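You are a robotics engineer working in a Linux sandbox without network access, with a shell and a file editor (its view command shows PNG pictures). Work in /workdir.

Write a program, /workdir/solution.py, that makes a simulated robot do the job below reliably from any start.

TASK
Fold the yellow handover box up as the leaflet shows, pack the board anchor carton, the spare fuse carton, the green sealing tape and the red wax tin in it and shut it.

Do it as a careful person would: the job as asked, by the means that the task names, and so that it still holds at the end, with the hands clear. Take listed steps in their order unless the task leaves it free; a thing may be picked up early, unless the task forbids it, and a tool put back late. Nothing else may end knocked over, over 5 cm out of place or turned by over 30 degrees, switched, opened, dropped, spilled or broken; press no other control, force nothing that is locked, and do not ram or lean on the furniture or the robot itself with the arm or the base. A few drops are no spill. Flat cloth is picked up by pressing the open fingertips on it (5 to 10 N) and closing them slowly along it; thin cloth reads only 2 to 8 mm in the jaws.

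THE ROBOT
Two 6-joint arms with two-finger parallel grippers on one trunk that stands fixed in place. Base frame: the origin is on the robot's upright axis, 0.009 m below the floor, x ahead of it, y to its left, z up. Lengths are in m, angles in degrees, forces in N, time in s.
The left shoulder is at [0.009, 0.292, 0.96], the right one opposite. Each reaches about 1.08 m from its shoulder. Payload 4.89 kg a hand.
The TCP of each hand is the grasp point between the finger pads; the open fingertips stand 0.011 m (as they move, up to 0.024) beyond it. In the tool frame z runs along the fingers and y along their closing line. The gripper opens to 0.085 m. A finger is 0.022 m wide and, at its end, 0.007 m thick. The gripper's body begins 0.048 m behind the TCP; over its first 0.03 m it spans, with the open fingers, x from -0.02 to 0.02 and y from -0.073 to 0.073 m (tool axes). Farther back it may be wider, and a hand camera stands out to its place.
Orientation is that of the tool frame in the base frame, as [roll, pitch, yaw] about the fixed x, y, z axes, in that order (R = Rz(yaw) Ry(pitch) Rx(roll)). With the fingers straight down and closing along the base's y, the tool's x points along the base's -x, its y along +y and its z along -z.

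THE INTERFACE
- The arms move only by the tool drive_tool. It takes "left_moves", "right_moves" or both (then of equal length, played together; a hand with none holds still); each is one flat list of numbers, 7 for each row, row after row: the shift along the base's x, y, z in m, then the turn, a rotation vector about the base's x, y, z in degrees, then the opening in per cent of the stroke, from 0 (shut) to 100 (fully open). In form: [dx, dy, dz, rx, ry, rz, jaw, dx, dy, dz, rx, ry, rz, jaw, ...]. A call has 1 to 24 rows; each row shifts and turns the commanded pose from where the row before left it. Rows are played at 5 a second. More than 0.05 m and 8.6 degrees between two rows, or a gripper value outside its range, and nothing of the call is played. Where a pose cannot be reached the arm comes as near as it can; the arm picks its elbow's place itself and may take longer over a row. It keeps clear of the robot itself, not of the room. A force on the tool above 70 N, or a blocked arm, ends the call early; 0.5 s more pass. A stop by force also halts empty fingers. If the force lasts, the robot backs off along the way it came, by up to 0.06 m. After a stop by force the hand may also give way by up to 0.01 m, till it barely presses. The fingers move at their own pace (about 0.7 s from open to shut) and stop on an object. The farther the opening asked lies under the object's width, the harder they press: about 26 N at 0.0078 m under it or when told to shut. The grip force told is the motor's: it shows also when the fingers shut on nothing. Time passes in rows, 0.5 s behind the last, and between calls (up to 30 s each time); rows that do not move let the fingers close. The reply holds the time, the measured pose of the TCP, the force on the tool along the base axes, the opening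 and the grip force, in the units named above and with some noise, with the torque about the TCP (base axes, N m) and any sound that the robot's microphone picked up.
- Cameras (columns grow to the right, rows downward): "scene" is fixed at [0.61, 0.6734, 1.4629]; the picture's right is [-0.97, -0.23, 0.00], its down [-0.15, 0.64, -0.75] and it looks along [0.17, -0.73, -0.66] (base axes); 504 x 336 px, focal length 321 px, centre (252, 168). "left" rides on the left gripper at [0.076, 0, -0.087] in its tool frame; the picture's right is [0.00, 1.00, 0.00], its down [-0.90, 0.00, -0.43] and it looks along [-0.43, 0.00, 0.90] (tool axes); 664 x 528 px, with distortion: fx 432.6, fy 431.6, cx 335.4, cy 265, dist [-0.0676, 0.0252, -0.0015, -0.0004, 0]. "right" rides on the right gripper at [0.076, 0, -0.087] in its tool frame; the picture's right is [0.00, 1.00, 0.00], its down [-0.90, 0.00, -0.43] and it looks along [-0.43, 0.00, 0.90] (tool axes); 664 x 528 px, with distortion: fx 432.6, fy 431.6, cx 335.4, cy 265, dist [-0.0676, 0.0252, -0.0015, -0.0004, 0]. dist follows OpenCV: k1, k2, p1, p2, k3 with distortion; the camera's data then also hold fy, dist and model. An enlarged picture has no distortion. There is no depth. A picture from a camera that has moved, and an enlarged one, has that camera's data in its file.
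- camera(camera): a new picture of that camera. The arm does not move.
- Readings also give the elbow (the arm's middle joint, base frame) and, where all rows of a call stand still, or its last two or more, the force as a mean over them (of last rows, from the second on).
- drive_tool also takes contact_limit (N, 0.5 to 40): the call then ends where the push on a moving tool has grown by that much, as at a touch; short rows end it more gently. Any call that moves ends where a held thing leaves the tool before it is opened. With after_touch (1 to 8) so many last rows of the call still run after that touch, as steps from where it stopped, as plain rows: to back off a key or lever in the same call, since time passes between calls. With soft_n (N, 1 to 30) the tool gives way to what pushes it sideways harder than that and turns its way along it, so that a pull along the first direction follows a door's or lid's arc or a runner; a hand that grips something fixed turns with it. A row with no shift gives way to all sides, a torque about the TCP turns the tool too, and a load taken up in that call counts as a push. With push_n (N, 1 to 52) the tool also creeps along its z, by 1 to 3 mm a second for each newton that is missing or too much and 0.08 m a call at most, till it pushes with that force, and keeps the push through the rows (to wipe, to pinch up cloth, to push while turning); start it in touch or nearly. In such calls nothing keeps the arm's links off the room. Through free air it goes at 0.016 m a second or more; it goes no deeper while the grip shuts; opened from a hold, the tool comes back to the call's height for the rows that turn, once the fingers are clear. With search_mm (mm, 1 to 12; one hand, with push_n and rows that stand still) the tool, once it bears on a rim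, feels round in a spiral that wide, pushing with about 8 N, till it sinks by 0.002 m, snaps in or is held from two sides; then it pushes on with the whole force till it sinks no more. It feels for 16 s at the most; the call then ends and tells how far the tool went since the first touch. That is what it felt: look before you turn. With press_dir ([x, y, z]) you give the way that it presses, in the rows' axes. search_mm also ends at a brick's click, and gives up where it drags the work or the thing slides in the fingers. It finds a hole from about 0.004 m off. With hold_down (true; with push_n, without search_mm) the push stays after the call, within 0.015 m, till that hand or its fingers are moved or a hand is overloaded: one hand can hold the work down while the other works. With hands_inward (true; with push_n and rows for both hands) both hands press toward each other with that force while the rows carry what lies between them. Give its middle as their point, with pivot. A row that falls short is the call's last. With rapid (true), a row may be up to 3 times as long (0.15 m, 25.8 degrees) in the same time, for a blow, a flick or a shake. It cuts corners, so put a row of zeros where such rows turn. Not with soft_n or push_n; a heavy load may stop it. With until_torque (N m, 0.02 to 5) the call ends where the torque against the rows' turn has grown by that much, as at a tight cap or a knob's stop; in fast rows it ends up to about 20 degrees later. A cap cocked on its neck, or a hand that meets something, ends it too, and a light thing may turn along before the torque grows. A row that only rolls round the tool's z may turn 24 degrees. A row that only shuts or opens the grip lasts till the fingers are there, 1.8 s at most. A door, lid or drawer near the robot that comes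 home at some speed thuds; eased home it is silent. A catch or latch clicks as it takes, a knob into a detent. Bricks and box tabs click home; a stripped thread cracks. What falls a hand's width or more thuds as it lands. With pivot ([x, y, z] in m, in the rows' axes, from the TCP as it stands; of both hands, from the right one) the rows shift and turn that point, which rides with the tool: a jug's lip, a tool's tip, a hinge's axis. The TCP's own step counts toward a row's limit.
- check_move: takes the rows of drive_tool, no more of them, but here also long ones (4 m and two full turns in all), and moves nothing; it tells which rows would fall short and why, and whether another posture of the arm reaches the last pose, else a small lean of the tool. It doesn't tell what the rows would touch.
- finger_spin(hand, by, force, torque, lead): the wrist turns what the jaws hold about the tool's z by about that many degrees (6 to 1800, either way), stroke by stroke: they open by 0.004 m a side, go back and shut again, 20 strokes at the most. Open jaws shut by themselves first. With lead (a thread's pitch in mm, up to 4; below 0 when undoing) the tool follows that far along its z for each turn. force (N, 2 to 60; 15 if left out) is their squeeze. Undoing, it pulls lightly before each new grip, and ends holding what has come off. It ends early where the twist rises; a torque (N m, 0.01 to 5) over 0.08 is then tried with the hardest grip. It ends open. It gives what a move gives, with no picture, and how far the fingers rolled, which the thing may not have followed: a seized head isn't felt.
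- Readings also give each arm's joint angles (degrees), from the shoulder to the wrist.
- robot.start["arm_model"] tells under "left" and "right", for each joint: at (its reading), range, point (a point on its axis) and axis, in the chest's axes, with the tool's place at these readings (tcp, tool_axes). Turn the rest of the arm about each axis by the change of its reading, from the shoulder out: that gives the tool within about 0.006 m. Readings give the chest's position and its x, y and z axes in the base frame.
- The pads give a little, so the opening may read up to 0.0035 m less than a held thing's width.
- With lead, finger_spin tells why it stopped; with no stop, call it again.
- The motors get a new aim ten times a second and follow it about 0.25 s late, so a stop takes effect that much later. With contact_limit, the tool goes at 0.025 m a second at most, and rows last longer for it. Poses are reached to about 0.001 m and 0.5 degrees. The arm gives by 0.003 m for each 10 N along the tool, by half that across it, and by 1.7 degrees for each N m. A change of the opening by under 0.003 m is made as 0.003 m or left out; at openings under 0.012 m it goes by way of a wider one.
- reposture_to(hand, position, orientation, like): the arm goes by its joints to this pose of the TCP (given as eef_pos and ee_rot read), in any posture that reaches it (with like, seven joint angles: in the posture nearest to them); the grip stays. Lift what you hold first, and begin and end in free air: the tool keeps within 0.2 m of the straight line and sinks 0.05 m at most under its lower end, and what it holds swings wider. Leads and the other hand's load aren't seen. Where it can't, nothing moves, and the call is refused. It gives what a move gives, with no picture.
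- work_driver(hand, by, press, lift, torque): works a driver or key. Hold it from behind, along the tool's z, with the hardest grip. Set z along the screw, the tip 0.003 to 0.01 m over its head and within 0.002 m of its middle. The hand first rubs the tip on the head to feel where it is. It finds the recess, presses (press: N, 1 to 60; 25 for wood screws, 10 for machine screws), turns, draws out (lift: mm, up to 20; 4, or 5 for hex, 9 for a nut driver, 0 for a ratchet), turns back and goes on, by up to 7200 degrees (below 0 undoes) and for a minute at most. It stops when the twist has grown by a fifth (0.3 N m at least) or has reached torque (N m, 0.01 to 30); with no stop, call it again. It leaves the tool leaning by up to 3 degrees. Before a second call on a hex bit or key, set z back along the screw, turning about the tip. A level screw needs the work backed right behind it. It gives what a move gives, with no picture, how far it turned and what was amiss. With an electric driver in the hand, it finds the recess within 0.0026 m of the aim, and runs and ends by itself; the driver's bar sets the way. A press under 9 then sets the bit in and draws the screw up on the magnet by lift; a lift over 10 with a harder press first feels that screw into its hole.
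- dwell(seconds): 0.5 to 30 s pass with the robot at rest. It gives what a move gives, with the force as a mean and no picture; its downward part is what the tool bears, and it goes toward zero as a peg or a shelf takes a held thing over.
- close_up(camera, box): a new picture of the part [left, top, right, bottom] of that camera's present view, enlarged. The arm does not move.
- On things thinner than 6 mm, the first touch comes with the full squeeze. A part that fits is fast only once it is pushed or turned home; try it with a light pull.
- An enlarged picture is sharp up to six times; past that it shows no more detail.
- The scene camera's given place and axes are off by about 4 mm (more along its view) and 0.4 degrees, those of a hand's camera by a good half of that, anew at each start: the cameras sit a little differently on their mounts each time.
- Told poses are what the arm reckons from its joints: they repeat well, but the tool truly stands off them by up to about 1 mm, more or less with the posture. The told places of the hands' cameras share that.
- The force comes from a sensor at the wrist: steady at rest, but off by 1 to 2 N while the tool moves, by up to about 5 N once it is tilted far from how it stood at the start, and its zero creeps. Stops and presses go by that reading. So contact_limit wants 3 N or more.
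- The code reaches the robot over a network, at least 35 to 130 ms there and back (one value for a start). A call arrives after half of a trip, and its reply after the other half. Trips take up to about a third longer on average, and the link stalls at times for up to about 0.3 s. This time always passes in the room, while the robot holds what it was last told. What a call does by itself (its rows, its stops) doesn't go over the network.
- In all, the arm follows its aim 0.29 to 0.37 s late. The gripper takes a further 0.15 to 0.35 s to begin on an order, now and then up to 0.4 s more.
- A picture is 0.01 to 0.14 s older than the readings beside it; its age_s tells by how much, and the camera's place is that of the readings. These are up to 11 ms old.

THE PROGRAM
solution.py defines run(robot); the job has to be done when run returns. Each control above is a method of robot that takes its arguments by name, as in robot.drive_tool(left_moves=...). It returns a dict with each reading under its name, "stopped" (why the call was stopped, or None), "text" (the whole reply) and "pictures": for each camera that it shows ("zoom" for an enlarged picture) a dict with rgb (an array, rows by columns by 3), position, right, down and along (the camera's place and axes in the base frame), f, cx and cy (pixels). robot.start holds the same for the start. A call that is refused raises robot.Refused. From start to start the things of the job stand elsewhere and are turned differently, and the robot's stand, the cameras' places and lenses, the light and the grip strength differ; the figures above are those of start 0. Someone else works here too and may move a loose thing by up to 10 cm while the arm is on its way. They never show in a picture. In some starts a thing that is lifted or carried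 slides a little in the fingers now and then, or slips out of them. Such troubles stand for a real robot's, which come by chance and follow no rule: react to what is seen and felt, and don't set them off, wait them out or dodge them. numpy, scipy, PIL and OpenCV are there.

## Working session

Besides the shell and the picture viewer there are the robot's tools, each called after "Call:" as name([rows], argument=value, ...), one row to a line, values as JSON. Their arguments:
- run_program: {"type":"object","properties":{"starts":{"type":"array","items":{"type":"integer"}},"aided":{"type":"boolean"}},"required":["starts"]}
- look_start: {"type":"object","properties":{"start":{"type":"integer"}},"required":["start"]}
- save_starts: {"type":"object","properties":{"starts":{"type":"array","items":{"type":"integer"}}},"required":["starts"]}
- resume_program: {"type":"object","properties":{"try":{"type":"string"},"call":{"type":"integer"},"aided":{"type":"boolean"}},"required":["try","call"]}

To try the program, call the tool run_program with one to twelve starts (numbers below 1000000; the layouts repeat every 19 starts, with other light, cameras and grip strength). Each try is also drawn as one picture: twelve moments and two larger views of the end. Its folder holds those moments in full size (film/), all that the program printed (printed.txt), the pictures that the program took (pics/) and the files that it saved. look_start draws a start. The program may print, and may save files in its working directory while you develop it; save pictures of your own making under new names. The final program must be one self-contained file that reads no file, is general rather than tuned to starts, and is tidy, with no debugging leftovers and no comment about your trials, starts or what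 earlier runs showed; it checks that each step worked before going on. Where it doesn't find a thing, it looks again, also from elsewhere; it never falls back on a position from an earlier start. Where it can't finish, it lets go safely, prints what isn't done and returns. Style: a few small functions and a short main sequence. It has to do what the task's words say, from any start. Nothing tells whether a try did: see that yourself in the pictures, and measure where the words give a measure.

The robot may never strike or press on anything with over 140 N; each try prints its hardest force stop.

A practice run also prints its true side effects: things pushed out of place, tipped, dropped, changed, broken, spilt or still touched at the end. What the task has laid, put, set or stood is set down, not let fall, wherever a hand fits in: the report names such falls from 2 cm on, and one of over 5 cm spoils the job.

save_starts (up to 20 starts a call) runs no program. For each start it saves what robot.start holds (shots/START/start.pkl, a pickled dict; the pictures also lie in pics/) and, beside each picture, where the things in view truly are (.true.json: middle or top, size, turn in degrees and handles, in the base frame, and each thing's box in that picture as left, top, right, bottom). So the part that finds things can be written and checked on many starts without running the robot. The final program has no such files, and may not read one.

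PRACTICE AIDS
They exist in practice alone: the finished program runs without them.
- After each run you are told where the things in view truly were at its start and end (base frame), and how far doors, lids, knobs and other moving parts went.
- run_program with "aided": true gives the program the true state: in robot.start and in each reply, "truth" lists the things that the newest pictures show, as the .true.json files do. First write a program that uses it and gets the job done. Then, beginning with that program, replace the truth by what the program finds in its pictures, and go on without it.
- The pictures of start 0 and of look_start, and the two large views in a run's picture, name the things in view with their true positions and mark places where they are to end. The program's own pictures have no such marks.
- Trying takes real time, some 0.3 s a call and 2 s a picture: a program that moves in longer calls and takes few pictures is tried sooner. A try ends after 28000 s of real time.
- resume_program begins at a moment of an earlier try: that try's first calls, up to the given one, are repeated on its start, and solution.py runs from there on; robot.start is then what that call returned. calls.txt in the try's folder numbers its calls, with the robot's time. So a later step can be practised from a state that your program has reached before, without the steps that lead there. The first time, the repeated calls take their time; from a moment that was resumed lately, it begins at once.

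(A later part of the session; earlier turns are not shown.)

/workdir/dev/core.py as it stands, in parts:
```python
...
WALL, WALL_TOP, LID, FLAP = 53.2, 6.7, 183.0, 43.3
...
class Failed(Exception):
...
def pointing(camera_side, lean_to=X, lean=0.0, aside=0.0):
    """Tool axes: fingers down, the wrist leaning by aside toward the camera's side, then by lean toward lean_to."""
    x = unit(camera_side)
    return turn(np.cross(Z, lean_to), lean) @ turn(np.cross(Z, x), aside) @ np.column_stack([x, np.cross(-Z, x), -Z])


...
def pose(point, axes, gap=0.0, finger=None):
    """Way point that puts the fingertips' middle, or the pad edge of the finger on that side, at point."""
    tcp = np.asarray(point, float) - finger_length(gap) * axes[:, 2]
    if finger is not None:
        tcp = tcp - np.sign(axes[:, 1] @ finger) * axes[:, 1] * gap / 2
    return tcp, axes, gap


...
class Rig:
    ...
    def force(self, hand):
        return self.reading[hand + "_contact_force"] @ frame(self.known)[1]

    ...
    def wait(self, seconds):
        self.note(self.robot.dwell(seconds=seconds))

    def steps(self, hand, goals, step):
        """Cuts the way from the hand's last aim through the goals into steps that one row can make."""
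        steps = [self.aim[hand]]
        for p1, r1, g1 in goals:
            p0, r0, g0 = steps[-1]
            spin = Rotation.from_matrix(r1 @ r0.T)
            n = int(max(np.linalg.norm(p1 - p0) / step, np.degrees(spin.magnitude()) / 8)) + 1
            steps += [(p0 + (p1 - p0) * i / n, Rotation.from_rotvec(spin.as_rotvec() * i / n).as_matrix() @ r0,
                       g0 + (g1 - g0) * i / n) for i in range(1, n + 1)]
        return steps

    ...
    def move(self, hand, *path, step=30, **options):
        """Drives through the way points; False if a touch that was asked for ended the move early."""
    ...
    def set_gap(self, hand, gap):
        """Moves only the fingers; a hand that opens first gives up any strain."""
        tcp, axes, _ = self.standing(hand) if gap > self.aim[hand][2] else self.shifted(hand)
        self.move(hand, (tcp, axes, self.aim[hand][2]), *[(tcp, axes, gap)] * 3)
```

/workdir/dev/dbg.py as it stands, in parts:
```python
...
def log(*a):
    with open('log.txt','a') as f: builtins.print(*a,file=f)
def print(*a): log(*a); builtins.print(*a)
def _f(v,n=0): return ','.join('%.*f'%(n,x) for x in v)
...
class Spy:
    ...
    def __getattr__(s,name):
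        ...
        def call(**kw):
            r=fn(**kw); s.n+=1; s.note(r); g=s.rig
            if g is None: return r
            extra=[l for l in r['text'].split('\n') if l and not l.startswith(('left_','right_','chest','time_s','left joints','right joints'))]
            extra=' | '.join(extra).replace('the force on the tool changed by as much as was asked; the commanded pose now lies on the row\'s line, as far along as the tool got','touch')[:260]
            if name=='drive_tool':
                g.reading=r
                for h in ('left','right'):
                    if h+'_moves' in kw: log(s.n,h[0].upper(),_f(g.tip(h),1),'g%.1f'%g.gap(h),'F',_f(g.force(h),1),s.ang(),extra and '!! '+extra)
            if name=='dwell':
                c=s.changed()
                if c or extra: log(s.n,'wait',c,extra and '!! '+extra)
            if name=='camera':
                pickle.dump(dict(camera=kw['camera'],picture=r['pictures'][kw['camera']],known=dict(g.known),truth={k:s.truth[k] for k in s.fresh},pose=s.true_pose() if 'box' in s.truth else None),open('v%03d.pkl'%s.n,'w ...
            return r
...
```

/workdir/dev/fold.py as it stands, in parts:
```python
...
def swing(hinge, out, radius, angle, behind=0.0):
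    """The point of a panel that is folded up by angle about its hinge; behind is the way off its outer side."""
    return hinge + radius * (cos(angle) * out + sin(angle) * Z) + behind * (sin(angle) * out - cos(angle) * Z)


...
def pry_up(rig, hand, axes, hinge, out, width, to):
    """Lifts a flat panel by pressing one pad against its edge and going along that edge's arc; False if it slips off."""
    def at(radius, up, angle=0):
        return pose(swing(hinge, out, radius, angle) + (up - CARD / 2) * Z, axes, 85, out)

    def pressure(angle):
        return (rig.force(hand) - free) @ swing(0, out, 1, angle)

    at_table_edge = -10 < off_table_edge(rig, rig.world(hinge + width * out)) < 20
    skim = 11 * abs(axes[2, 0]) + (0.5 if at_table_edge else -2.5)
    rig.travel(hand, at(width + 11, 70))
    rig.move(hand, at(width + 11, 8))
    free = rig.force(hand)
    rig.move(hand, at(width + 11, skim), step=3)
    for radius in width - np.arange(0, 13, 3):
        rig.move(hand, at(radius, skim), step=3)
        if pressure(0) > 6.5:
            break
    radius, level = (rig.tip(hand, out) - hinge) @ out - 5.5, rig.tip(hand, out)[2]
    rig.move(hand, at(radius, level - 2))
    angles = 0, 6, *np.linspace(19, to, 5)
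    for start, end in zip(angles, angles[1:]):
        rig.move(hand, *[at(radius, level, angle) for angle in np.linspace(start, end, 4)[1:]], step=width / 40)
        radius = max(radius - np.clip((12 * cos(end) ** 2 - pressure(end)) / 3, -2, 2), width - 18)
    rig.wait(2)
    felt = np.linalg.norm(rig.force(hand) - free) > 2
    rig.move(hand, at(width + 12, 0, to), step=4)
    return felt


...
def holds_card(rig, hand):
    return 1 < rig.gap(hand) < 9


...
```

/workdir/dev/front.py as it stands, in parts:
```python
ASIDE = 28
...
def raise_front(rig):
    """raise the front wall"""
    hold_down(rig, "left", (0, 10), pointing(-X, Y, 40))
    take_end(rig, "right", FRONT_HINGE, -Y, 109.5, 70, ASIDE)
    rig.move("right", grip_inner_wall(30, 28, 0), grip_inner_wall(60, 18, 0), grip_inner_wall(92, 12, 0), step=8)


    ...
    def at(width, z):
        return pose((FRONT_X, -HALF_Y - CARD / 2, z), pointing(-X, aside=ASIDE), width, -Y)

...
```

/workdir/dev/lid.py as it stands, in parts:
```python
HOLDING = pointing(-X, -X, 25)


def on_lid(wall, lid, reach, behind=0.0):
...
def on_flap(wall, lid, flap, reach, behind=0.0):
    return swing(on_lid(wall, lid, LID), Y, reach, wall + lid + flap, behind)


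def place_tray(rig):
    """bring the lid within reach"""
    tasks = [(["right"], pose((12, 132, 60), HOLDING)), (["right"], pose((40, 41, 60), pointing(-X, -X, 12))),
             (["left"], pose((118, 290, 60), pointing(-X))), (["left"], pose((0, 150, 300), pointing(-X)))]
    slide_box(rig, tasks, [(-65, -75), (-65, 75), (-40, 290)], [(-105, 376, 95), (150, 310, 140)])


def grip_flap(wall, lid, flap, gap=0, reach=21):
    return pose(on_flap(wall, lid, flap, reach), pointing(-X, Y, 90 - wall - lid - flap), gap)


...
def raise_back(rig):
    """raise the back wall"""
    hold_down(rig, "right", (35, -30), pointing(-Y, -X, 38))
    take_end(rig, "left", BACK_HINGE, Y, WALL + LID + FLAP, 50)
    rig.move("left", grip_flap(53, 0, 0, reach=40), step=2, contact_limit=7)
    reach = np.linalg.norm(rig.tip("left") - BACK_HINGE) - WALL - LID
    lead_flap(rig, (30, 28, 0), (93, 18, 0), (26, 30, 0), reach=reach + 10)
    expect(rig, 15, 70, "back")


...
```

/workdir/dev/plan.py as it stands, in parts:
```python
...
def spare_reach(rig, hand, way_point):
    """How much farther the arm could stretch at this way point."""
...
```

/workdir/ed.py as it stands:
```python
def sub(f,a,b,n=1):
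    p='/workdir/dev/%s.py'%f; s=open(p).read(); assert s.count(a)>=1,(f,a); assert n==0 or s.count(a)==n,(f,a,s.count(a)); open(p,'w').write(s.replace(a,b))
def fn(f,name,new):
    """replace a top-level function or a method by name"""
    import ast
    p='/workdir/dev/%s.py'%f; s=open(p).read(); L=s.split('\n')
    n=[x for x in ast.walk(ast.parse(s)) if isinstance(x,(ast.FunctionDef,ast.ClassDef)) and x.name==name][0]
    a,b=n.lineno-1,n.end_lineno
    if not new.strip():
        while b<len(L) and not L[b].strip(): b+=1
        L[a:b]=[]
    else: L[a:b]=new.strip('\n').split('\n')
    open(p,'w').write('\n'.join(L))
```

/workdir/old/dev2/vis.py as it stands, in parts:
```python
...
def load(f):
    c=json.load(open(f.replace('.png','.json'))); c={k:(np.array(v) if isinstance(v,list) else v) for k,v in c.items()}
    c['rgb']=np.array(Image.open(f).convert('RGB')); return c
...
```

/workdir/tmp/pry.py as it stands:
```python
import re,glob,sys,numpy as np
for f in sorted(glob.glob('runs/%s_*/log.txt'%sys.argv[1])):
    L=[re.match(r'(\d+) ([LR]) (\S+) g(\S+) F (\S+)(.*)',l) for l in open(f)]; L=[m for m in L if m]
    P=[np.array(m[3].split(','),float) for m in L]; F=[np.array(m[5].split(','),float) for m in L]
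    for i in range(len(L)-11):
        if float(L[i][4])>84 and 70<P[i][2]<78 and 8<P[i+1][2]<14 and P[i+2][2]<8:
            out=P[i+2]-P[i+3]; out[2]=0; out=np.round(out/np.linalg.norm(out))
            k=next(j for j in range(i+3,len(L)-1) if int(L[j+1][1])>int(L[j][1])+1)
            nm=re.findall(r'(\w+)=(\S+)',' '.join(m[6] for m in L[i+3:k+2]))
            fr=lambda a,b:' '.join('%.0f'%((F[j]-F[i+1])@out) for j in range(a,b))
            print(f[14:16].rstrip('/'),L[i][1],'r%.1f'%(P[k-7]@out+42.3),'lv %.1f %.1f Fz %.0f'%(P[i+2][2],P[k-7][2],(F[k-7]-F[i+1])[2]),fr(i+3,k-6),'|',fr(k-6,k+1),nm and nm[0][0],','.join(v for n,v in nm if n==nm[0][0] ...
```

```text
truly, at the end (base frame, m): yellow handover box middle [0.723, 0.146, 0.752], turned 4.0 degrees; yellow handover box wall top middle [0.73, 0.053, 0.805], turned to 93.3 degrees (shut 90.0, open 0.0); yellow handover box front wall middle [0.73, 0.05, 0.778], turned to 89.5 degrees (shut 90.0, open 0.0); yellow handover box inner wall middle [0.73, 0.056, 0.778], turned to 87.2 degrees (shut 90.0, open 0.0); yellow handover box lid flap middle [0.729, 0.061, 0.778], turned to 84.8 degrees (shut 90.0, open 0.0); yellow handover box lid middle [0.722, 0.153, 0.803], turned to 93.6 degrees (shut 90.0, open 0.0); yellow handover box left side middle [0.631, 0.14, 0.778], turned to 89.6 degrees (shut 90.0, open 0.0); yellow handover box left lid wing middle [0.638, 0.144, 0.782], turned to 96.4 degrees (shut 90.0, open 0.0); spares board middle [0.874, -0.099, 0.756], turned 5.0 degrees; yellow handover box right lid wing middle [0.808, 0.157, 0.782], turned to 94.6 degrees (shut 90.0, open 0.0); yellow handover box right side middle [0.814, 0.153, 0.778], turned to 89.6 degrees (shut 90.0, open 0.0); yellow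 handover box left back ear middle [0.654, 0.235, 0.778], turned to 89.5 degrees (shut 90.0, open 0.0); yellow handover box back wall middle [0.716, 0.244, 0.778], turned to 87.7 degrees (shut 90.0, open 0.0)
truly, parts that move: yellow handover box left side turns from 90 (shut) to 0 (open) degrees: 0 at the start, 0 to 160.6 on the way, 89.6 at the end; yellow handover box left front ear turns from 90 (shut) to 0 (open) degrees: -0 at the start, -77.2 to 140.1 on the way, 89.6 at the end; yellow handover box left back ear turns from 90 (shut) to 0 (open) degrees: 0 at the start, -77.1 to 140.3 on the way, 89.5 at the end; yellow handover box front wall turns from 90 (shut) to 0 (open) degrees: -0 at the start, -0.6 to 90.5 on the way, 89.5 at the end; yellow handover box back wall turns from 90 (shut) to 0 (open) degrees: -0 at the start, -1.1 to 89.3 on the way, 87.7 at the end; yellow handover box wall top turns from 90 (shut) to 0 (open) degrees: -0 at the start, -0.2 to 98.1 on the way, 93.3 at the end; yellow handover box inner wall turns from 90 (shut) to 0 (open) degrees: -0 at the start, -4.7 to 109.2 on the way, 87.2 at the end; yellow handover box right side turns from 90 (shut) to 0 (open) degrees: 0 at the start, 0 to 159.3 on the way, 89.6 at the end
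DONE

start 16: the program ran to its end; ended at 1316 s after 733 calls; force stops 0; side effects: none; picture: runs/049_start16/film.png
truly, at the start (base frame, m): yellow handover box middle [0.734, 0.382, 0.746], turned 1.0 degrees; board anchor carton middle [0.842, 0.035, 0.767], turned 43.0 degrees; yellow handover box inside top [0.734, 0.384, 0.747], turned 1.0 degrees; spare fuse carton middle [0.836, -0.097, 0.766], turned 49.0 degrees; green sealing tape middle [0.905, -0.024, 0.766], turned 46.0 degrees; red wax tin middle [0.773, -0.037, 0.766], turned 46.0 degrees; yellow handover box left front ear middle [0.62, 0.257, 0.746], turned to -0.0 degrees (shut 90.0, open 0.0); yellow handover box left side middle [0.616, 0.379, 0.746], turned to 0.0 degrees (shut 90.0, open 0.0); yellow handover box front wall middle [0.738, 0.259, 0.746], turned to -0.0 degrees (shut 90.0, open 0.0); yellow handover box wall top middle [0.738, 0.229, 0.746], turned to -0.0 degrees (shut 90.0, open 0.0); yellow handover box inner wall middle [0.739, 0.2, 0.746], turned to -0.0 degrees (shut 90.0, open 0.0); yellow handover box left back ear middle [0.613, 0.502, 0.746], turned to 0.0 degrees (shut 90.0, open 0.0); yellow handover box back wall middle [0.731, 0.506, 0.746], turned to -0.0 degrees (shut 90.0, open 0.0); yellow handover box right front ear middle [0.855, 0.263, 0.746], turned to -0.0 degrees (shut 90.0, open 0.0); yellow handover box right side middle [0.853, 0.385, 0.746], turned to 0.0 degrees (shut 90.0, open 0.0); spares board middle [0.839, -0.031, 0.75], turned 46.0 degrees
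truly, at the end (base frame, m): yellow handover box middle [0.655, 0.184, 0.746], turned -3.0 degrees; yellow handover box wall top middle [0.65, 0.091, 0.799], turned to 93.3 degrees (shut 90.0, open 0.0); yellow handover box front wall middle [0.65, 0.087, 0.772], turned to 89.5 degrees (shut 90.0, open 0.0); yellow handover box inner wall middle [0.65, 0.094, 0.772], turned to 87.1 degrees (shut 90.0, open 0.0); yellow handover box lid flap middle [0.65, 0.098, 0.774], turned to 85.2 degrees (shut 90.0, open 0.0); yellow handover box lid middle [0.656, 0.191, 0.797], turned to 93.3 degrees (shut 90.0, open 0.0); yellow handover box left lid wing middle [0.571, 0.193, 0.776], turned to 95.5 degrees (shut 90.0, open 0.0); yellow handover box left side middle [0.564, 0.189, 0.772], turned to 89.7 degrees (shut 90.0, open 0.0); yellow handover box right lid wing middle [0.74, 0.183, 0.776], turned to 95.6 degrees (shut 90.0, open 0.0); yellow handover box right side middle [0.747, 0.179, 0.772], turned to 89.7 degrees (shut 90.0, open 0.0); yellow handover box left back ear middle [0.599, 0.281, 0.772], turned to 89.5 degrees (shut 90.0, open 0.0); spares board middle [0.839, -0.031, 0.75], turned 46.0 degrees; yellow handover box back wall middle [0.661, 0.281, 0.772], turned to 87.7 degrees (shut 90.0, open 0.0)
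truly, parts that move: yellow handover box left front ear turns from 90 (shut) to 0 (open) degrees: -0 at the start, -76.9 to 140.4 on the way, 89.6 at the end; yellow handover box left side turns from 90 (shut) to 0 (open) degrees: 0 at the start, 0 to 160.5 on the way, 89.7 at the end; yellow handover box front wall turns from 90 (shut) to 0 (open) degrees: -0 at the start, -0.5 to 90.7 on the way, 89.5 at the end; yellow handover box wall top turns from 90 (shut) to 0 (open) degrees: -0 at the start, -0.2 to 97.5 on the way, 93.3 at the end; yellow handover box inner wall turns from 90 (shut) to 0 (open) degrees: -0 at the start, -2.7 to 109 on the way, 87.1 at the end; yellow handover box left back ear turns from 90 (shut) to 0 (open) degrees: 0 at the start, -76.9 to 140 on the way, 89.5 at the end; yellow handover box back wall turns from 90 (shut) to 0 (open) degrees: -0 at the start, -0.4 to 89.1 on the way, 87.7 at the end; yellow handover box right front ear turns from 90 (shut) to 0 (open) degrees: -0 at the start, -74.7 to 140 on the way, 89.6 at the end
DONE

start 17: the program ran to its end; ended at 1238 s after 681 calls; force stops 0; side effects: none; picture: runs/049_start17/film.png
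truly, at the start (base frame, m): yellow handover box middle [0.81, 0.142, 0.749], turned -11.0 degrees; board anchor carton middle [0.966, -0.265, 0.77], turned -5.0 degrees; yellow handover box inside top [0.81, 0.144, 0.75], turned -11.0 degrees; spare fuse carton middle [0.863, -0.348, 0.769], turned 1.0 degrees; green sealing tape middle [0.963, -0.351, 0.769], turned -2.0 degrees; red wax tin middle [0.866, -0.262, 0.769], turned -2.0 degrees; yellow handover box left side middle [0.694, 0.165, 0.749], turned to 0.0 degrees (shut 90.0, open 0.0); yellow handover box left front ear middle [0.671, 0.044, 0.749], turned to -0.0 degrees (shut 90.0, open 0.0); yellow handover box left back ear middle [0.718, 0.285, 0.749], turned to 0.0 degrees (shut 90.0, open 0.0); yellow handover box front wall middle [0.787, 0.021, 0.749], turned to -0.0 degrees (shut 90.0, open 0.0); yellow handover box wall top middle [0.781, -0.008, 0.749], turned to -0.0 degrees (shut 90.0, open 0.0); yellow handover box inner wall middle [0.775, -0.037, 0.749], turned to -0.0 degrees (shut 90.0, open 0.0); yellow handover box back wall middle [0.834, 0.263, 0.749], turned to -0.0 degrees (shut 90.0, open 0.0)
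truly, at the end (base frame, m): yellow handover box middle [0.739, 0.091, 0.749], turned -14.0 degrees; yellow handover box wall top middle [0.716, 0.0, 0.802], turned to 93.4 degrees (shut 90.0, open 0.0); yellow handover box front wall middle [0.715, -0.003, 0.775], turned to 89.5 degrees (shut 90.0, open 0.0); yellow handover box inner wall middle [0.717, 0.003, 0.775], turned to 87.1 degrees (shut 90.0, open 0.0); yellow handover box lid flap middle [0.718, 0.008, 0.777], turned to 85.4 degrees (shut 90.0, open 0.0); yellow handover box lid middle [0.741, 0.098, 0.801], turned to 93.0 degrees (shut 90.0, open 0.0); yellow handover box left lid wing middle [0.658, 0.116, 0.78], turned to 96.3 degrees (shut 90.0, open 0.0); yellow handover box left side middle [0.65, 0.114, 0.775], turned to 89.7 degrees (shut 90.0, open 0.0); yellow handover box right lid wing middle [0.822, 0.073, 0.78], turned to 96.1 degrees (shut 90.0, open 0.0); yellow handover box right side middle [0.828, 0.068, 0.775], turned to 89.7 degrees (shut 90.0, open 0.0); yellow handover box left back ear middle [0.702, 0.197, 0.775], turned to 89.5 degrees (shut 90.0, open 0.0); yellow handover box back wall middle [0.763, 0.185, 0.775], turned to 87.7 degrees (shut 90.0, open 0.0); spares board middle [0.915, -0.306, 0.753], turned -2.0 degrees
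truly, parts that move: yellow handover box left side turns from 90 (shut) to 0 (open) degrees: 0 at the start, 0 to 160.6 on the way, 89.7 at the end; yellow handover box left front ear turns from 90 (shut) to 0 (open) degrees: -0 at the start, -77.2 to 140 on the way, 89.6 at the end; yellow handover box left back ear turns from 90 (shut) to 0 (open) degrees: 0 at the start, -77.2 to 140.5 on the way, 89.5 at the end; yellow handover box front wall turns from 90 (shut) to 0 (open) degrees: -0 at the start, -0 to 90.5 on the way, 89.5 at the end; yellow handover box wall top turns from 90 (shut) to 0 (open) degrees: -0 at the start, -0 to 98.4 on the way, 93.4 at the end; yellow handover box inner wall turns from 90 (shut) to 0 (open) degrees: -0 at the start, -5.2 to 109.1 on the way, 87.1 at the end; yellow handover box back wall turns from 90 (shut) to 0 (open) degrees: -0 at the start, -0.3 to 89.3 on the way, 87.7 at the end; yellow handover box left lid wing turns from 90 (shut) to 0 (open) degrees: 0 at the start, 0 to 166.8 on the way, 96.3 at the end
DONE

start 18: the program ran to its end; ended at 1197 s after 660 calls; force stops 0; side effects: none; picture: runs/049_start18/film.png
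truly, at the start (base frame, m): yellow handover box middle [0.713, 0.386, 0.753], turned 20.0 degrees; board anchor carton middle [0.809, -0.029, 0.774], turned 90.0 degrees; yellow handover box inside top [0.712, 0.388, 0.755], turned 20.0 degrees; spare fuse carton middle [0.9, -0.124, 0.774], turned 96.0 degrees; green sealing tape middle [0.895, -0.024, 0.773], turned 93.0 degrees; red wax tin middle [0.814, -0.129, 0.774], turned 93.0 degrees; yellow handover box back wall middle [0.67, 0.502, 0.753], turned to -0.0 degrees (shut 90.0, open 0.0); yellow handover box left back ear middle [0.56, 0.461, 0.753], turned to 0.0 degrees (shut 90.0, open 0.0); yellow handover box lid middle [0.63, 0.613, 0.753], turned to 0.0 degrees (shut 90.0, open 0.0); yellow handover box left side middle [0.602, 0.345, 0.753], turned to 0.0 degrees (shut 90.0, open 0.0); yellow handover box left lid wing middle [0.527, 0.579, 0.753], turned to 0.0 degrees (shut 90.0, open 0.0); yellow handover box right back ear middle [0.782, 0.542, 0.753], turned to 0.0 degrees (shut 90.0, open 0.0); yellow handover box right lid wing middle [0.73, 0.653, 0.753], turned to 0.0 degrees (shut 90.0, open 0.0); yellow handover box right side middle [0.824, 0.427, 0.753], turned to 0.0 degrees (shut 90.0, open 0.0); yellow handover box lid flap middle [0.591, 0.719, 0.753], turned to 0.0 degrees (shut 90.0, open 0.0); yellow handover box front wall middle [0.755, 0.27, 0.753], turned to -0.0 degrees (shut 90.0, open 0.0)
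truly, at the end (base frame, m): yellow handover box middle [0.683, 0.201, 0.753], turned 15.0 degrees; yellow handover box wall top middle [0.707, 0.111, 0.806], turned to 93.8 degrees (shut 90.0, open 0.0); yellow handover box front wall middle [0.707, 0.108, 0.78], turned to 89.5 degrees (shut 90.0, open 0.0); yellow handover box inner wall middle [0.706, 0.114, 0.78], turned to 86.7 degrees (shut 90.0, open 0.0); yellow handover box lid flap middle [0.705, 0.118, 0.778], turned to 84.1 degrees (shut 90.0, open 0.0); yellow handover box lid middle [0.681, 0.208, 0.803], turned to 94.2 degrees (shut 90.0, open 0.0); yellow handover box left side middle [0.594, 0.178, 0.78], turned to 89.6 degrees (shut 90.0, open 0.0); yellow handover box left lid wing middle [0.6, 0.184, 0.782], turned to 97.0 degrees (shut 90.0, open 0.0); spares board middle [0.854, -0.076, 0.758], turned 93.0 degrees; yellow handover box left back ear middle [0.599, 0.276, 0.78], turned to 89.5 degrees (shut 90.0, open 0.0); yellow handover box right lid wing middle [0.764, 0.227, 0.782], turned to 96.3 degrees (shut 90.0, open 0.0); yellow handover box right side middle [0.771, 0.225, 0.78], turned to 89.6 degrees (shut 90.0, open 0.0); yellow handover box back wall middle [0.658, 0.296, 0.78], turned to 87.8 degrees (shut 90.0, open 0.0)
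truly, parts that move: yellow handover box back wall turns from 90 (shut) to 0 (open) degrees: -0 at the start, -1.1 to 90.3 on the way, 87.8 at the end; yellow handover box left back ear turns from 90 (shut) to 0 (open) degrees: 0 at the start, -77.6 to 139.6 on the way, 89.5 at the end; yellow handover box lid turns from 90 (shut) to 0 (open) degrees: 0 at the start, 0 to 94.2 on the way, 94.2 at the end; yellow handover box left side turns from 90 (shut) to 0 (open) degrees: 0 at the start, 0 to 160.8 on the way, 89.6 at the end; yellow handover box left lid wing turns from 90 (shut) to 0 (open) degrees: 0 at the start, -3.1 to 168.4 on the way, 97 at the end; yellow handover box right back ear turns from 90 (shut) to 0 (open) degrees: 0 at the start, -73.8 to 140.6 on the way, 89.5 at the end; yellow handover box right lid wing turns from 90 (shut) to 0 (open) degrees: 0 at the start, 0 to 167.4 on the way, 96.3 at the end; yellow handover box right side turns from 90 (shut) to 0 (open) degrees: 0 at the start, 0 to 159.6 on the way, 89.6 at the end
DONE
```

```bash
cd /workdir && for s in 12 14; do echo "--- $s"; ./sec 049/$s crease_lid 330 | sed 's/fw=90.*iw=[0-9/]*//; s/ rs=89.*//' | sed -n '8,40p'; done; echo "--- 5"; ./sec 049/5 roll_front 130; ./sec 049/5 lock_front 130 | sed -n '1,16p'
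```

```text
--- 12
468 R 35.0,-30.4,5.0 g0.0 F -2.7,0.2,42.2 | -0.1,1.0,0.3 y0.1  
470 FIT 0.99 779.7,102.3,748.0 20.0 err 0.3,-1.3,-0.3 y-0.1  bw=-4/0 l=5/2 lf=54/54
472 L 0.9,382.5,77.5 g50.4 F -1.4,0.2,0.2 | -0.3,1.3,0.3 y0.1  
473 L 1.0,342.4,19.9 g2.8 F -0.8,-3.6,0.0 | -0.3,1.3,0.3 y0.1  
474 L 1.6,127.2,208.8 g2.8 F 7.1,-0.3,3.1 | -0.3,1.3,0.3 y0.1 l=78 lf=44 
475 wait l=79 
476 L 1.6,85.4,236.6 g2.8 F 11.5,-0.6,-1.4 | -0.3,1.3,0.3 y0.1 iw=96 l=43 lf=36 rbe=87 wt=83 !! left hand out of reach, approached as far as the arm can: row 8 (row 8: joint 3 at its end (1 is at the shoulder); short by 0.004 m and 0.0 degrees)
478 L 1.3,84.3,236.3 g3.2 F 14.1,-0.1,-1.0 | -0.3,1.3,0.3 y0.1 l=44 !! left hand out of reach, approached as far as the arm can: row 1 (row 1: joint 3 at its end (1 is at the shoulder); short by 0.012 m and 0.0 degrees)
480 L -1.3,79.7,240.0 g49.6 F 2.2,-1.1,0.2 | -0.7,1.2,0.3 y0.5 bw=4 rbe=81 
481 L -2.2,139.7,281.7 g49.6 F 2.2,-0.8,0.4 | -0.7,1.2,0.3 y0.5  
483 L -220.2,199.8,299.3 g85.2 F 0.9,-2.0,-0.2 | -0.7,1.2,0.3 y0.5  
484 R 34.2,-29.8,7.6 g0.0 F -1.3,0.8,0.3 | -0.7,1.2,0.3 y0.5  
485 R -16.7,-30.2,98.6 g0.0 F -0.8,0.7,-0.2 | -0.7,1.2,0.3 y0.5  
487 L -221.2,199.8,300.5 g85.2 F 1.6,-2.2,0.6 | -0.7,1.2,0.3 y0.5  
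489 R -70.6,-207.4,228.3 g84.8 F -0.6,0.7,-0.4 | -0.4,0.9,0.3 y0.0 l=33 lf=46 
493 FIT 0.68 778.8,103.5,748.0 20.3 err -0.0,0.5,-0.3 y0.3  bw=24/4 l=52/33 lf=30/46
493 FIT 0.68 778.9,103.4,748.0 20.2 err 0.0,0.4,-0.3 y0.2  bw=4/4 l=61/33 lf=76/46
493 FIT 0.66 778.9,103.5,748.0 20.1 err 0.1,0.5,-0.3 y0.1  bw=-2/4 l=71/33 lf=70/46
493 FIT 0.67 778.7,103.6,748.0 20.3 err -0.0,0.7,-0.3 y0.3  bw=20/4 l=58/33 lf=32/46
493 FIT 0.75 778.7,103.6,748.0 20.4 err -0.1,0.6,-0.3 y0.4  bw=31/4 l=62/33 lf=72/46
493 FIT 0.73 778.7,103.8,748.0 20.3 err -0.0,0.9,-0.3 y0.3  bw=28/4 l=66/33 lf=65/46
493 FIT 0.65 778.8,103.5,748.0 20.4 err -0.0,0.5,-0.3 y0.4  bw=20/4 l=60/33 lf=17/46
493 FIT 0.98 778.9,103.1,748.0 20.2 err -0.1,0.1,-0.3 y0.2  bw=2/4 l=35/33 lf=47/46
FAILED crease_lid Failed('the back stands at 2 degrees')
--- 14
536 R 34.3,-30.3,4.5 g0.0 F 0.1,0.5,42.0 | -0.6,-0.4,-0.0 y0.1  
538 FIT 0.99 733.4,-5.4,744.3 -0.2 err 0.8,-0.2,0.0 y-0.0  bw=-3/0 l=6/3 lf=54/53
540 L 0.3,382.3,81.4 g50.7 F -1.7,1.6,1.4 | -0.8,0.3,-0.0 y0.0  
541 L 0.2,343.0,23.4 g2.7 F -2.8,-1.0,1.3 | -0.8,0.3,-0.0 y0.0 lf=54 
542 L 0.3,127.6,209.4 g2.7 F -1.2,2.2,1.7 | -0.8,0.3,-0.0 y0.0 l=79 lf=45 
543 wait l=81 
544 L 0.8,63.2,242.6 g3.1 F 9.0,1.6,-3.6 | -0.2,0.8,-0.0 y-0.3 iw=97 ls=89 l=33 lf=34 rbe=88
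546 L 0.2,61.1,242.2 g2.7 F 12.1,1.8,-3.0 | -0.7,1.0,0.3 y-0.2 l=34 lf=33 !! left hand out of reach, approached as far as the arm can: row 1 (row 1: joint 3 at its end (1 is at the shoulder); short by 0.016 m and 0.0 degrees)
FAILED crease_lid Failed('the left hand does not reach')
--- 5
249 R -16.7,-129.8,57.0 g2.7 F -3.9,0.9,5.2 | -0.1,0.7,0.2 y-0.1 bw=0 fw=41 iw=38 lfe=81 rfe=81 wt=40 
251 R -16.8,-88.7,77.8 g3.2 F 0.7,-0.6,-17.3 | -0.1,0.7,1.9 y-0.1 t1 bw=1 fw=87 iw=17 lfe=89 ls=84 rfe=89 rs=84 wt=16 
253 R -16.9,-134.3,65.0 g3.2 F 1.8,13.0,-13.5 | 0.1,0.2,0.2 y0.1 bw=0 fw=50 iw=20 lfe=82 rfe=82 
254 R -16.2,-133.9,65.3 g30.0 F 1.3,1.8,0.8 | 0.2,-0.1,0.2 y0.1 fw=48 iw=18 rfe=82 
255 R -16.0,-134.5,115.1 g30.0 F 0.8,1.4,-0.1 | 0.2,-0.1,0.2 y0.1  
256 R -16.4,-191.5,57.5 g51.6 F 2.2,0.2,-0.2 | 0.2,-0.1,0.2 y0.1  
257 R -16.7,-81.6,59.6 g52.4 F 2.3,-3.2,2.9 | 0.2,-0.1,0.2 y0.1 fw=91 iw=31 lfe=93 rfe=93 wt=37 
258 R -16.5,-77.3,53.5 g48.8 F 0.8,-0.8,3.3 | 0.1,0.2,0.2 y0.1 iw=37 lfe=96 rfe=96 wt=51 
259 R -17.1,-77.3,44.9 g44.0 F 1.4,-0.3,4.4 | 0.1,0.2,0.2 y0.1 iw=63 lfe=95 rfe=95 wt=48 
260 R -17.2,-80.8,35.1 g36.4 F 0.2,-1.1,2.5 | 0.1,0.2,0.2 y0.1 fw=89 iw=91 lfe=90 rfe=90 wt=44 !! row 3 (right hand): the held thi
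261 R -17.3,-79.9,35.4 g37.6 F 3.2,-0.7,1.2 | 0.1,0.2,0.2 y0.1 fw=90 iw=89 lfe=92 ls=85 rfe=92 rs=85 
262 R -17.9,-83.9,30.6 g30.4 F 1.3,-0.5,7.7 | 0.1,0.2,0.2 y0.1 fw=89 iw=102 lfe=89 rfe=89 
263 R -18.5,-82.8,31.8 g35.2 F 1.7,3.7,1.8 | 0.1,0.2,0.2 y0.1 fw=88 iw=97 ls=86 rs=86 
264 R -18.2,-90.2,16.4 g15.9 F -0.5,-0.2,-2.5 | 0.1,0.2,0.2 y0.1 fw=90 iw=120 ls=88 rs=88 wt=51 
== checkpoint roll_front 265 t=521
266 R -17.9,-89.0,16.7 g20.0 F 0.3,3.0,1.8 | 0.1,0.2,0.2 y0.1 iw=119 wt=47 
267 R -18.1,-89.4,16.3 g17.6 F 0.4,0.2,0.9 | 0.1,0.2,0.2 y0.1 iw=122 
268 L 0.2,10.6,5.3 g0.0 F 3.1,0.1,33.8 | 0.1,0.2,0.2 y0.1  
269 L -4.2,62.8,80.7 g0.0 F 0.7,0.5,-1.8 | -0.1,1.6,0.6 y0.7  
271 L 62.3,-94.5,71.6 g0.0 F -0.0,-0.1,-0.2 | -0.3,1.7,0.6 y0.7 wt=48 
272 R -17.5,-87.2,16.2 g21.2 F 1.3,1.5,1.0 | -0.4,0.9,0.2 y0.6 iw=119 wt=45 
273 R -18.5,-92.6,16.2 g9.2 F 0.7,0.9,0.2 | -0.4,1.3,1.6 y0.1 t1 bw=-1 iw=122 wt=58 
274 R -18.4,-92.4,15.7 g9.2 F -0.3,1.0,6.2 | -0.3,1.5,1.2 y0.1 t1 iw=121 wt=59 
275 L 62.7,-91.4,58.9 g0.0 F -2.4,-0.1,8.3 | -0.2,1.4,0.9 y0.1  
276 L 62.8,-91.4,58.7 g0.0 F -4.3,0.2,16.4 | -0.2,1.4,0.9 y0.1 iw=120 wt=60 
277 L 62.8,-91.3,58.6 g0.0 F -6.5,-1.4,24.1 | -0.1,1.6,0.6 y-0.0 bw=-0 
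278 L 62.9,-91.2,58.5 g0.0 F -5.2,-4.2,31.1 | -0.1,1.6,0.6 y-0.0 iw=119 wt=61 
279 L 62.7,-91.1,58.0 g0.0 F -6.5,-3.6,36.8 | -0.1,1.6,0.6 y-0.0 iw=116 wt=63 
280 L 62.7,-90.0,56.4 g0.0 F -8.0,-4.0,42.8 | -0.1,1.6,0.6 y-0.0 iw=100 ls=89 rs=89 wt=81 !! heard: click, click
281 wait iw=98 wt=83 
282 R -18.6,-90.9,13.1 g14.4 F -0.8,2.6,-0.3 | 0.2,1.7,0.6 y0.0 iw=86 ls=90 rs=90 wt=94 
```

```bash
cd /workdir && cat > tmp/reach3.py <<'EOF'
import glob,pickle
exec(''.join(open('/workdir/dev/%s.py'%f).read()+'\n' for f in open('/workdir/parts').read().split()))
class R(Rig):
    def __init__(s,st): s.__dict__.update(st)
def g(w,l,f,a=0,reach=21): return pose(on_flap(w,l,f,reach),pointing(-X,Y,90-w-l-f,a))
C=[(82,22,32),(10,82,45),(93,18,0,0,31),(82,22,32,15),(82,22,32,25),(10,82,45,25),(80,12,38),(80,20,20)]
print(C)
for f in sorted(glob.glob('/workdir/runs/04[479]_*/cp_fold_wings.pkl')):
    r=R(pickle.load(open(f,'rb'))['state']); print(f.split('/')[3].ljust(12),[round(float(spare_reach(r,'left',g(*c)))) for c in C])
EOF
python3 tmp/reach3.py
```

```text
[(82, 22, 32), (10, 82, 45), (93, 18, 0, 0, 31), (82, 22, 32, 15), (82, 22, 32, 25), (10, 82, 45, 25), (80, 12, 38), (80, 20, 20)]
044_start0   [69, 107, 72, 151, 202, 235, 83, 80]
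047_start10  [-12, 48, 25, 60, 112, 177, 23, 31]
047_start11  [80, 147, 121, 145, 194, 269, 118, 127]
047_start3   [61, 124, 97, 131, 182, 252, 96, 104]
047_start6   [155, 212, 177, 231, 286, 348, 182, 185]
047_start8   [89, 126, 89, 171, 222, 252, 101, 97]
047_start9   [179, 218, 177, 262, 314, 345, 191, 186]
049_start1   [115, 149, 112, 197, 246, 271, 125, 120]
049_start12  [-42, 29, 11, 16, 60, 137, 3, 16]
049_start13  [-1, 56, 32, 73, 126, 187, 32, 38]
049_start14  [-23, 40, 17, 47, 98, 166, 15, 23]
049_start15  [62, 122, 94, 135, 188, 253, 95, 101]
049_start16  [158, 213, 178, 237, 292, 349, 184, 186]
049_start17  [72, 115, 82, 154, 207, 246, 91, 90]
049_start18  [95, 163, 135, 160, 208, 284, 133, 142]
049_start2   [125, 177, 145, 203, 258, 312, 150, 153]
049_start4   [86, 145, 115, 159, 213, 277, 117, 122]
049_start5   [35, 108, 85, 92, 135, 215, 79, 91]
049_start7   [84, 145, 118, 155, 207, 275, 118, 125]
```

```bash
cd /workdir && sed -i 's/^C=.*/C=[(80,16,30,10),(10,82,45,10),(93,18,0,10,31),(82,22,32,10)]/' tmp/reach3.py && python3 tmp/reach3.py | grep -E "start1[0234]|\[\(" ; ./sec 049/5 raise_front 130 | sed -n '9,50p'
```

```text
[(80, 16, 30, 10), (10, 82, 45, 10), (93, 18, 0, 10, 31), (82, 22, 32, 10)]
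047_start10  [72, 97, 70, 35]
049_start12  [45, 70, 48, -5]
049_start13  [81, 107, 78, 48]
049_start14  [62, 88, 61, 23]
228 FIT 0.92 700.4,288.4,753.7 25.3 err 0.1,-0.7,-0.2 y0.1 rs=89/89 rbe=81/81 rfe=81/81 ls=89/88 lbe=81/81 lfe=81/81
230 R -16.8,-174.6,73.7 g84.8 F -0.0,0.9,0.6 | -0.1,0.7,0.2 y-0.1  
231 R -16.8,-174.3,11.4 g84.8 F -0.7,1.1,0.3 | -0.1,0.7,0.2 y-0.1  
232 R -16.9,-175.4,4.5 g85.6 F -2.0,-0.6,6.7 | -0.1,0.7,0.2 y-0.1  
233 R -16.1,-165.4,4.9 g85.6 F -1.1,-3.1,5.9 | -0.1,0.7,0.2 y-0.1  
234 R -16.1,-164.0,4.6 g85.6 F 0.0,-5.8,7.2 | -0.1,0.7,0.2 y-0.1  
235 R -16.1,-163.8,4.6 g85.6 F 0.5,-10.8,4.1 | -0.1,0.7,0.2 y-0.1  
236 R -16.1,-163.3,11.4 g85.6 F -2.2,-11.0,0.5 | -0.1,0.7,0.2 y-0.1 iw=3 wt=3 
237 R -16.2,-159.8,26.7 g85.6 F 1.9,-9.4,2.0 | -0.1,0.7,0.2 y-0.1 fw=3 iw=8 wt=9 
238 R -16.5,-153.1,41.5 g85.6 F 1.3,-9.4,2.8 | 0.0,0.9,0.2 y-0.2 fw=5 iw=15 wt=16 
239 R -16.2,-143.3,53.4 g85.6 F -0.4,-5.0,2.4 | 0.0,0.9,0.2 y-0.2 wt=31 
240 R -16.5,-128.5,60.1 g84.8 F 0.8,0.2,0.8 | 0.0,0.9,0.2 y-0.2 fw=-0 iw=-1 wt=12 
241 R -17.1,-115.1,65.3 g84.8 F 0.8,0.7,0.6 | 0.0,0.9,0.2 y-0.2  
243 R -16.6,-121.2,81.9 g84.8 F 0.6,1.1,0.4 | 0.0,0.9,0.2 y-0.2  
244 R -16.4,-178.3,32.6 g84.8 F 0.9,-0.1,0.8 | 0.0,0.9,0.2 y-0.2  
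245 R -16.3,-123.8,64.6 g85.3 F 1.1,-5.3,0.6 | 0.0,0.9,0.2 y-0.2 fw=19 iw=10 wt=34 
246 R -16.7,-156.1,41.0 g3.2 F 3.8,7.1,0.3 | 0.0,0.9,0.2 y-0.2 fw=24 iw=9 rs=88 wt=26 
247 R -16.8,-89.1,80.4 g2.7 F 1.8,-2.1,-17.2 | -0.1,0.7,2.6 y-0.1 t1 bw=1 fw=90 iw=0 lfe=90 ls=85 rfe=90 rs=85 wt=12 
== checkpoint raise_front 248 t=476
```

```bash
cd /workdir && cat > tmp/e5.py <<'EOF'
import sys; sys.path.insert(0,'/workdir')
from ed import *
sub('fold','''    rig.wait(2)
    felt = np.linalg.norm(rig.force(hand) - free) > 2
    rig.move(hand, at(width + 12, 0, to), step=4)
    return felt
''','''    loaded = rig.resting_force(hand, 2)
    rig.move(hand, at(width + 12, 0, to), step=4)
    return np.linalg.norm(loaded - rig.resting_force(hand)) > 1.7
''')
sub('fold','''    rig.move(hand, at(width + 11, 8))
    free = rig.force(hand)''','''    rig.move(hand, at(width + 11, 8))
    free = rig.resting_force(hand)''')
sub('fold','''    free = rig.force(hand)
    rig.move(hand, *[at(a) for a in np.linspace(20, to, 20)], step=12)
    rig.wait(4)
    felt = np.linalg.norm(rig.force(hand) - free) > 2
''','''    free = rig.resting_force(hand)
    rig.move(hand, *[at(a) for a in np.linspace(20, to, 20)], step=12)
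    felt = np.linalg.norm(rig.resting_force(hand, 4) - free) > 2.2
''')
sub('core','''    def steps(self, hand''','''    def resting_force(self, hand, seconds=0.5):
        self.wait(seconds)
        return self.force(hand)

    def steps(self, hand''')
sub('dbg',"if c or extra: log(s.n,'wait',c,extra and '!! '+extra)","g.reading=r\n                if c or extra or kw['seconds']>1: log(s.n,'wait','FL',_f(g.force('left'),1),'FR',_f(g.force('right'),1),c,extra and '!! '+extra)")
fn('fold','take_end','''
def take_end(rig, hand, hinge, out, length, lifts, aside):
    """Lifts the free end of a flat run of panels till it stays off the table, slips a finger under it and grips it."""
    def scoop(angle, beyond=0, gap=85, axes=pointing(-X, out, 30)):
        return pose(swing(bend, out, radius + beyond, angle) - swing(0, out, 22, 60), axes, gap, out)

    bend, radius = hinge + 38 * out, length - 38
    low, gripping = np.degrees(np.arcsin(22 / radius)), pointing(-X, out, 30, aside)
    for attempt in range(6):
        lifted = [pry_up(rig, hand, pointing(-X, out, 6), bend, out, radius, lift) for lift in lifts]
        if lifted[-1] or attempt:
            rig.move(hand, *[scoop(a, 25) for a in np.linspace(lifts[-1], low, 4)])
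            rig.move(hand, *[scoop(a) for a in np.linspace(low, 60, 8)], step=12)
            rig.move(hand, *[scoop(60, 0, gap, gripping) for gap in (60, 30, 0, 0, 0, 0, 0)], step=4)
            if holds_card(rig, hand):
                return
            rig.set_gap(hand, 40)
    raise Failed("the end of the card could not be gripped")
''')
sub('front','109.5, 70, ASIDE)','109.5, (57, 70), ASIDE)')
sub('lid','WALL + LID + FLAP, 50)','WALL + LID + FLAP, (50,), FLAP_ASIDE)')
sub('lid','HOLDING = pointing(-X, -X, 25)\n','HOLDING = pointing(-X, -X, 25)\nFLAP_ASIDE = 10\n')
sub('lid','pointing(-X, Y, 90 - wall - lid - flap), gap)','pointing(-X, Y, 90 - wall - lid - flap, FLAP_ASIDE), gap)')
sub('lid','(82, 22, 32)','(80, 16, 30)')
sub('lid','(["left"], pose((0, 150, 300), pointing(-X)))]','(["left"], grip_flap(80, 16, 30))]')
sub('lid','pose((118, 290, 60)','pose((118, 275, 60)')
EOF
python3 tmp/e5.py; ./sec 049/13 fold_wings 110 | grep -E "w=1[0-9][0-9]|lf=9"; python3 tmp/pry.py 049 | awk '{print $1}' | uniq -c | tr '\n' ';'; echo; python3 tmp/pry.py 049 | grep -E "r20[0-9]" | cut -d'|' -f2 | tr '\n' ';'; for s in 1 2 4 5 7 13 15 16 17 18; do echo; echo -n "$s items $(grep -c ITEM runs/049_start$s/log.txt) tucks $(./sec 049/$s shut_lid | grep -c 'R .*,16[45]\.. g0') "; grep -h "heard" runs/049_start$s/log.txt | sed 's/^\([0-9]*\) .*F \([^ ]*\) .*!!/\1 \2/' | tr '\n' ';'; done
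```

```text
370 L 16.5,274.8,12.0 g86.0 F 1.7,-0.4,4.7 | 0.1,-0.1,0.4 y0.6 rlw=165 
371 wait rlw=166 
388 L -13.8,275.2,13.4 g85.6 F -1.0,-1.7,5.0 | -0.7,-0.7,0.4 y-0.2 llw=166 
389 wait llw=167 
408 L 0.8,288.3,38.3 g85.1 F -1.9,3.2,2.0 | -0.7,-0.7,0.4 y-0.2 lf=93 
      9 1;      8 12;      8 13;     11 14;      8 15;     10 16;     10 17;      8 18;     10 2;     11 4;      8 5;      7 7;
 14 13 11 9 6 -0 -0 iw 3,11,17,18,4; 16 7 2 3 2 3 3 iw 8,10,13,15,17,5; 11 11 11 10 7 0 1 iw 2,8,15,-1; 12 8 5 5 5 4 3 iw 2,6,9,12,-0; 14 14 11 11 7 0 0 iw 4,10,14,-1; 14 7 4 4 4 4 4 iw 2,6,9,12,-0; 15 13 12 10 6 1 0 iw 4,10,15,-1; 12 10 5 5 5 3 3 iw 2,6,10,12,-0; 12 12 11 10 7 1 1 iw 3,9,15,-1; 13 9 6 6 5 4 4 iw 2,6,10,12,-0; 14 13 12 10 6 0 -0 iw 3,11,15,-1; 14 8 4 5 4 4 2 iw 2,6,10,12,-0; 15 14 10 10 6 0 0 iw 3,9,15,-1; 14 10 7 6 5 4 3 iw 2,7,10,13,-0; 10 12 10 10 7 0 -0 iw 2,9,15,-1; 10 7 4 4 4 3 3 iw 2,5,8,10,12,-0; 14 14 10 11 8 0 1 iw 3,9,15,-1; 15 10 6 6 5 3 3 iw 2,7,10,12,-0; 14 13 12 11 7 1 1 iw 3,10,14,-1; 12 9 5 5 4 3 3 iw 2,6,10,12,-0; 12 12 10 10 6 1 0 iw 3,8,15,-1; 14 13 10 9 6 0 0 iw 3,11,15,-1; 14 8 4 4 4 4 4 iw 2,5,8,11,12,-0;
1 items 18 tucks 1 289 -5.8,-4.6,27.3 heard: click, click;
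2 items 16 tucks 1 281 -0.9,-0.1,0.3 heard: click, click;
4 items 18 tucks 1 317 -4.3,-1.6,18.2 heard: click, click;
5 items 18 tucks 1 280 -8.0,-4.0,42.8 heard: click, click;
7 items 20 tucks 2 257 wait iw=99 wt=81 !! heard: click, click;499 0.3,0.3,-0.6 heard: thud;
13 items 16 tucks 1 272 -8.4,-4.5,31.7 heard: click, click;
15 items 17 tucks 2 295 -10.2,-6.1,41.2 heard: click, click;
16 items 16 tucks 1 314 -6.5,-2.6,23.8 heard: click, click;
17 items 18 tucks 1 297 -7.3,-5.1,33.4 heard: click, click;
18 items 16 tucks 1 273 -7.4,-4.9,30.7 heard: click, click;
```

```bash
cd /workdir && sed -i 's/- free) > 2.2/- free) > 1.7/' dev/fold.py; ./sec 049/7 pack 150 | sed 's/fw=90.*//' | sed -n '/^48[6-9]/,/^52[3-9]/p'; for s in 7 15; do ./sec 049/$s shut_lid | grep -c FIT; done; for s in 1 4 5 17 15; do grep ITEM runs/049_start$s/log.txt | tail -n +5 | awk '{printf "%s:%s:%s ", $1,$4,$7}'; echo; done
```

```text
486 ITEM spare fuse carton True 202,-278,12 err 2.8,-0.3,-0.4 a0
488 R 202.3,-277.8,87.7 g85.2 F 0.9,-0.2,0.4 | -3.3,0.6,0.3 y-0.1  
490 ITEM spare fuse carton True 203,-278,12 err 3.9,-1.0,-0.4 a0
491 R 203.2,-278.3,72.4 g56.4 F 0.8,-0.2,0.1 | -3.3,0.6,0.3 y-0.1  
492 R 202.9,-278.4,14.4 g56.4 F 0.9,-0.2,1.4 | -3.3,0.6,0.3 y-0.1  !! row 17 (right hand): touch
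493 R 202.9,-278.2,18.6 g56.4 F 1.6,0.4,-0.1 | -3.3,0.6,0.3 y-0.1  
494 R 203.5,-278.2,16.1 g40.8 F 1.5,0.5,-0.2 | -3.3,0.6,0.3 y-0.1  
496 FIT 0.91 709.9,172.3,737.6 7.0 err 2.7,-0.6,-0.3 y0.0 
497 R 204.5,-277.8,46.4 g42.0 F 0.7,-0.3,-0.7 | -2.7,0.6,0.3 y-0.0  
499 R 157.8,-289.8,228.8 g85.2 F 0.3,0.3,-0.6 | -2.7,0.4,0.3 y-0.0  !! heard: thud
501 ITEM spare fuse carton True 199,-278,0 err 7.1,1.3,-12.4 a-0
503 R 198.3,-278.1,75.2 g85.2 F 0.8,0.4,0.9 | -2.7,0.6,0.3 y-0.0  
505 ITEM spare fuse carton True 202,-279,0 err 10.8,1.5,-12.4 a-0
506 R 201.9,-278.7,60.2 g56.4 F 0.2,0.8,0.5 | -2.7,0.6,0.3 y-0.0  
507 R 202.0,-278.6,14.2 g56.4 F -0.1,-0.7,1.2 | -2.7,0.6,0.3 y-0.0  !! row 14 (right hand): touch
508 R 202.2,-278.3,93.7 g56.4 F 0.6,0.0,-0.1 | -2.7,0.6,0.3 y-0.0  
510 R 155.4,-291.1,229.0 g85.2 F 0.8,0.3,-0.3 | -2.7,0.4,0.3 y-0.0  
512 ITEM spare fuse carton True 193,-279,12 err 1.8,-0.3,-0.3 a-0
514 R 192.9,-279.1,87.5 g85.2 F 0.3,0.2,0.2 | -2.7,0.6,0.3 y-0.0  
516 ITEM spare fuse carton True 194,-280,12 err 3.1,-0.5,-0.3 a-0
517 R 194.3,-280.0,72.4 g56.4 F 0.8,0.2,-0.3 | -2.7,0.6,0.3 y-0.0  
518 R 193.9,-279.6,14.3 g56.4 F 1.0,0.5,1.0 | -2.7,0.6,0.3 y-0.0  !! row 17 (right hand): touch
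519 R 194.0,-279.7,18.4 g56.4 F 1.3,1.0,-0.7 | -2.7,0.6,0.3 y-0.0  
520 R 194.4,-279.5,16.1 g40.8 F 1.0,1.0,-0.5 | -2.7,0.6,0.3 y-0.0  
522 FIT 0.90 710.0,172.2,737.6 7.0 err 2.8,-0.7,-0.3 y0.0 
523 R 195.0,-279.9,45.1 g40.8 F 1.1,-0.2,-0.3 | -2.8,0.7,0.3 y-0.0  
3
3
514:wax:206,-298,12 518:wax:206,-298,12 535:wax:-43,44,3 539:fuse:288,-330,12 543:fuse:287,-329,12 560:fuse:30,46,3 564:anchor:250,-204,12 568:anchor:249,-202,12 585:anchor:-32,-24,3 589:sealing:327,-239,12 593:sealing:328,-238,12 603:sealing:269,-230,12 607:sealing:268,-229,12 624:sealing:42,-21,3 
559:wax:32,-347,12 563:wax:31,-347,12 581:wax:-43,44,3 585:fuse:119,-344,12 589:fuse:118,-343,12 606:fuse:30,45,3 610:anchor:32,-246,12 614:anchor:30,-244,12 624:anchor:49,-337,12 628:anchor:48,-334,12 645:anchor:-31,-26,3 649:sealing:117,-245,12 653:sealing:118,-246,12 670:sealing:44,-23,3 
50:wax:-243,-435,12 50:fuse:-270,-519,12 518:wax:-65,-284,12 522:wax:-64,-283,12 541:wax:-43,45,3 545:fuse:-81,-369,12 549:fuse:-78,-369,12 566:fuse:27,45,3 570:anchor:35,-305,12 574:anchor:39,-306,12 591:anchor:-30,-25,3 595:sealing:17,-390,12 599:sealing:20,-388,12 616:sealing:42,-24,3 
50:sealing: 54:sealing:246,-455,12 521:wax:210,-310,12 525:wax:209,-310,12 542:wax:-42,45,3 546:fuse:231,-393,12 550:fuse:231,-394,12 567:fuse:30,44,3 571:anchor:310,-287,12 575:anchor:311,-288,12 592:anchor:-30,-21,3 596:sealing:328,-371,12 600:sealing:330,-373,12 617:sealing:43,-20,3 
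50:fuse:-21,-506,12 535:wax:82,-214,12 539:wax:82,-214,12 556:wax:-42,44,3 560:fuse:84,-299,12 564:fuse:85,-299,12 581:fuse:31,45,3 585:anchor:184,-211,12 589:anchor:185,-212,12 606:anchor:-30,-24,3 610:sealing:184,-297,12 614:sealing:185,-296,12 631:sealing:43,-22,3 
```

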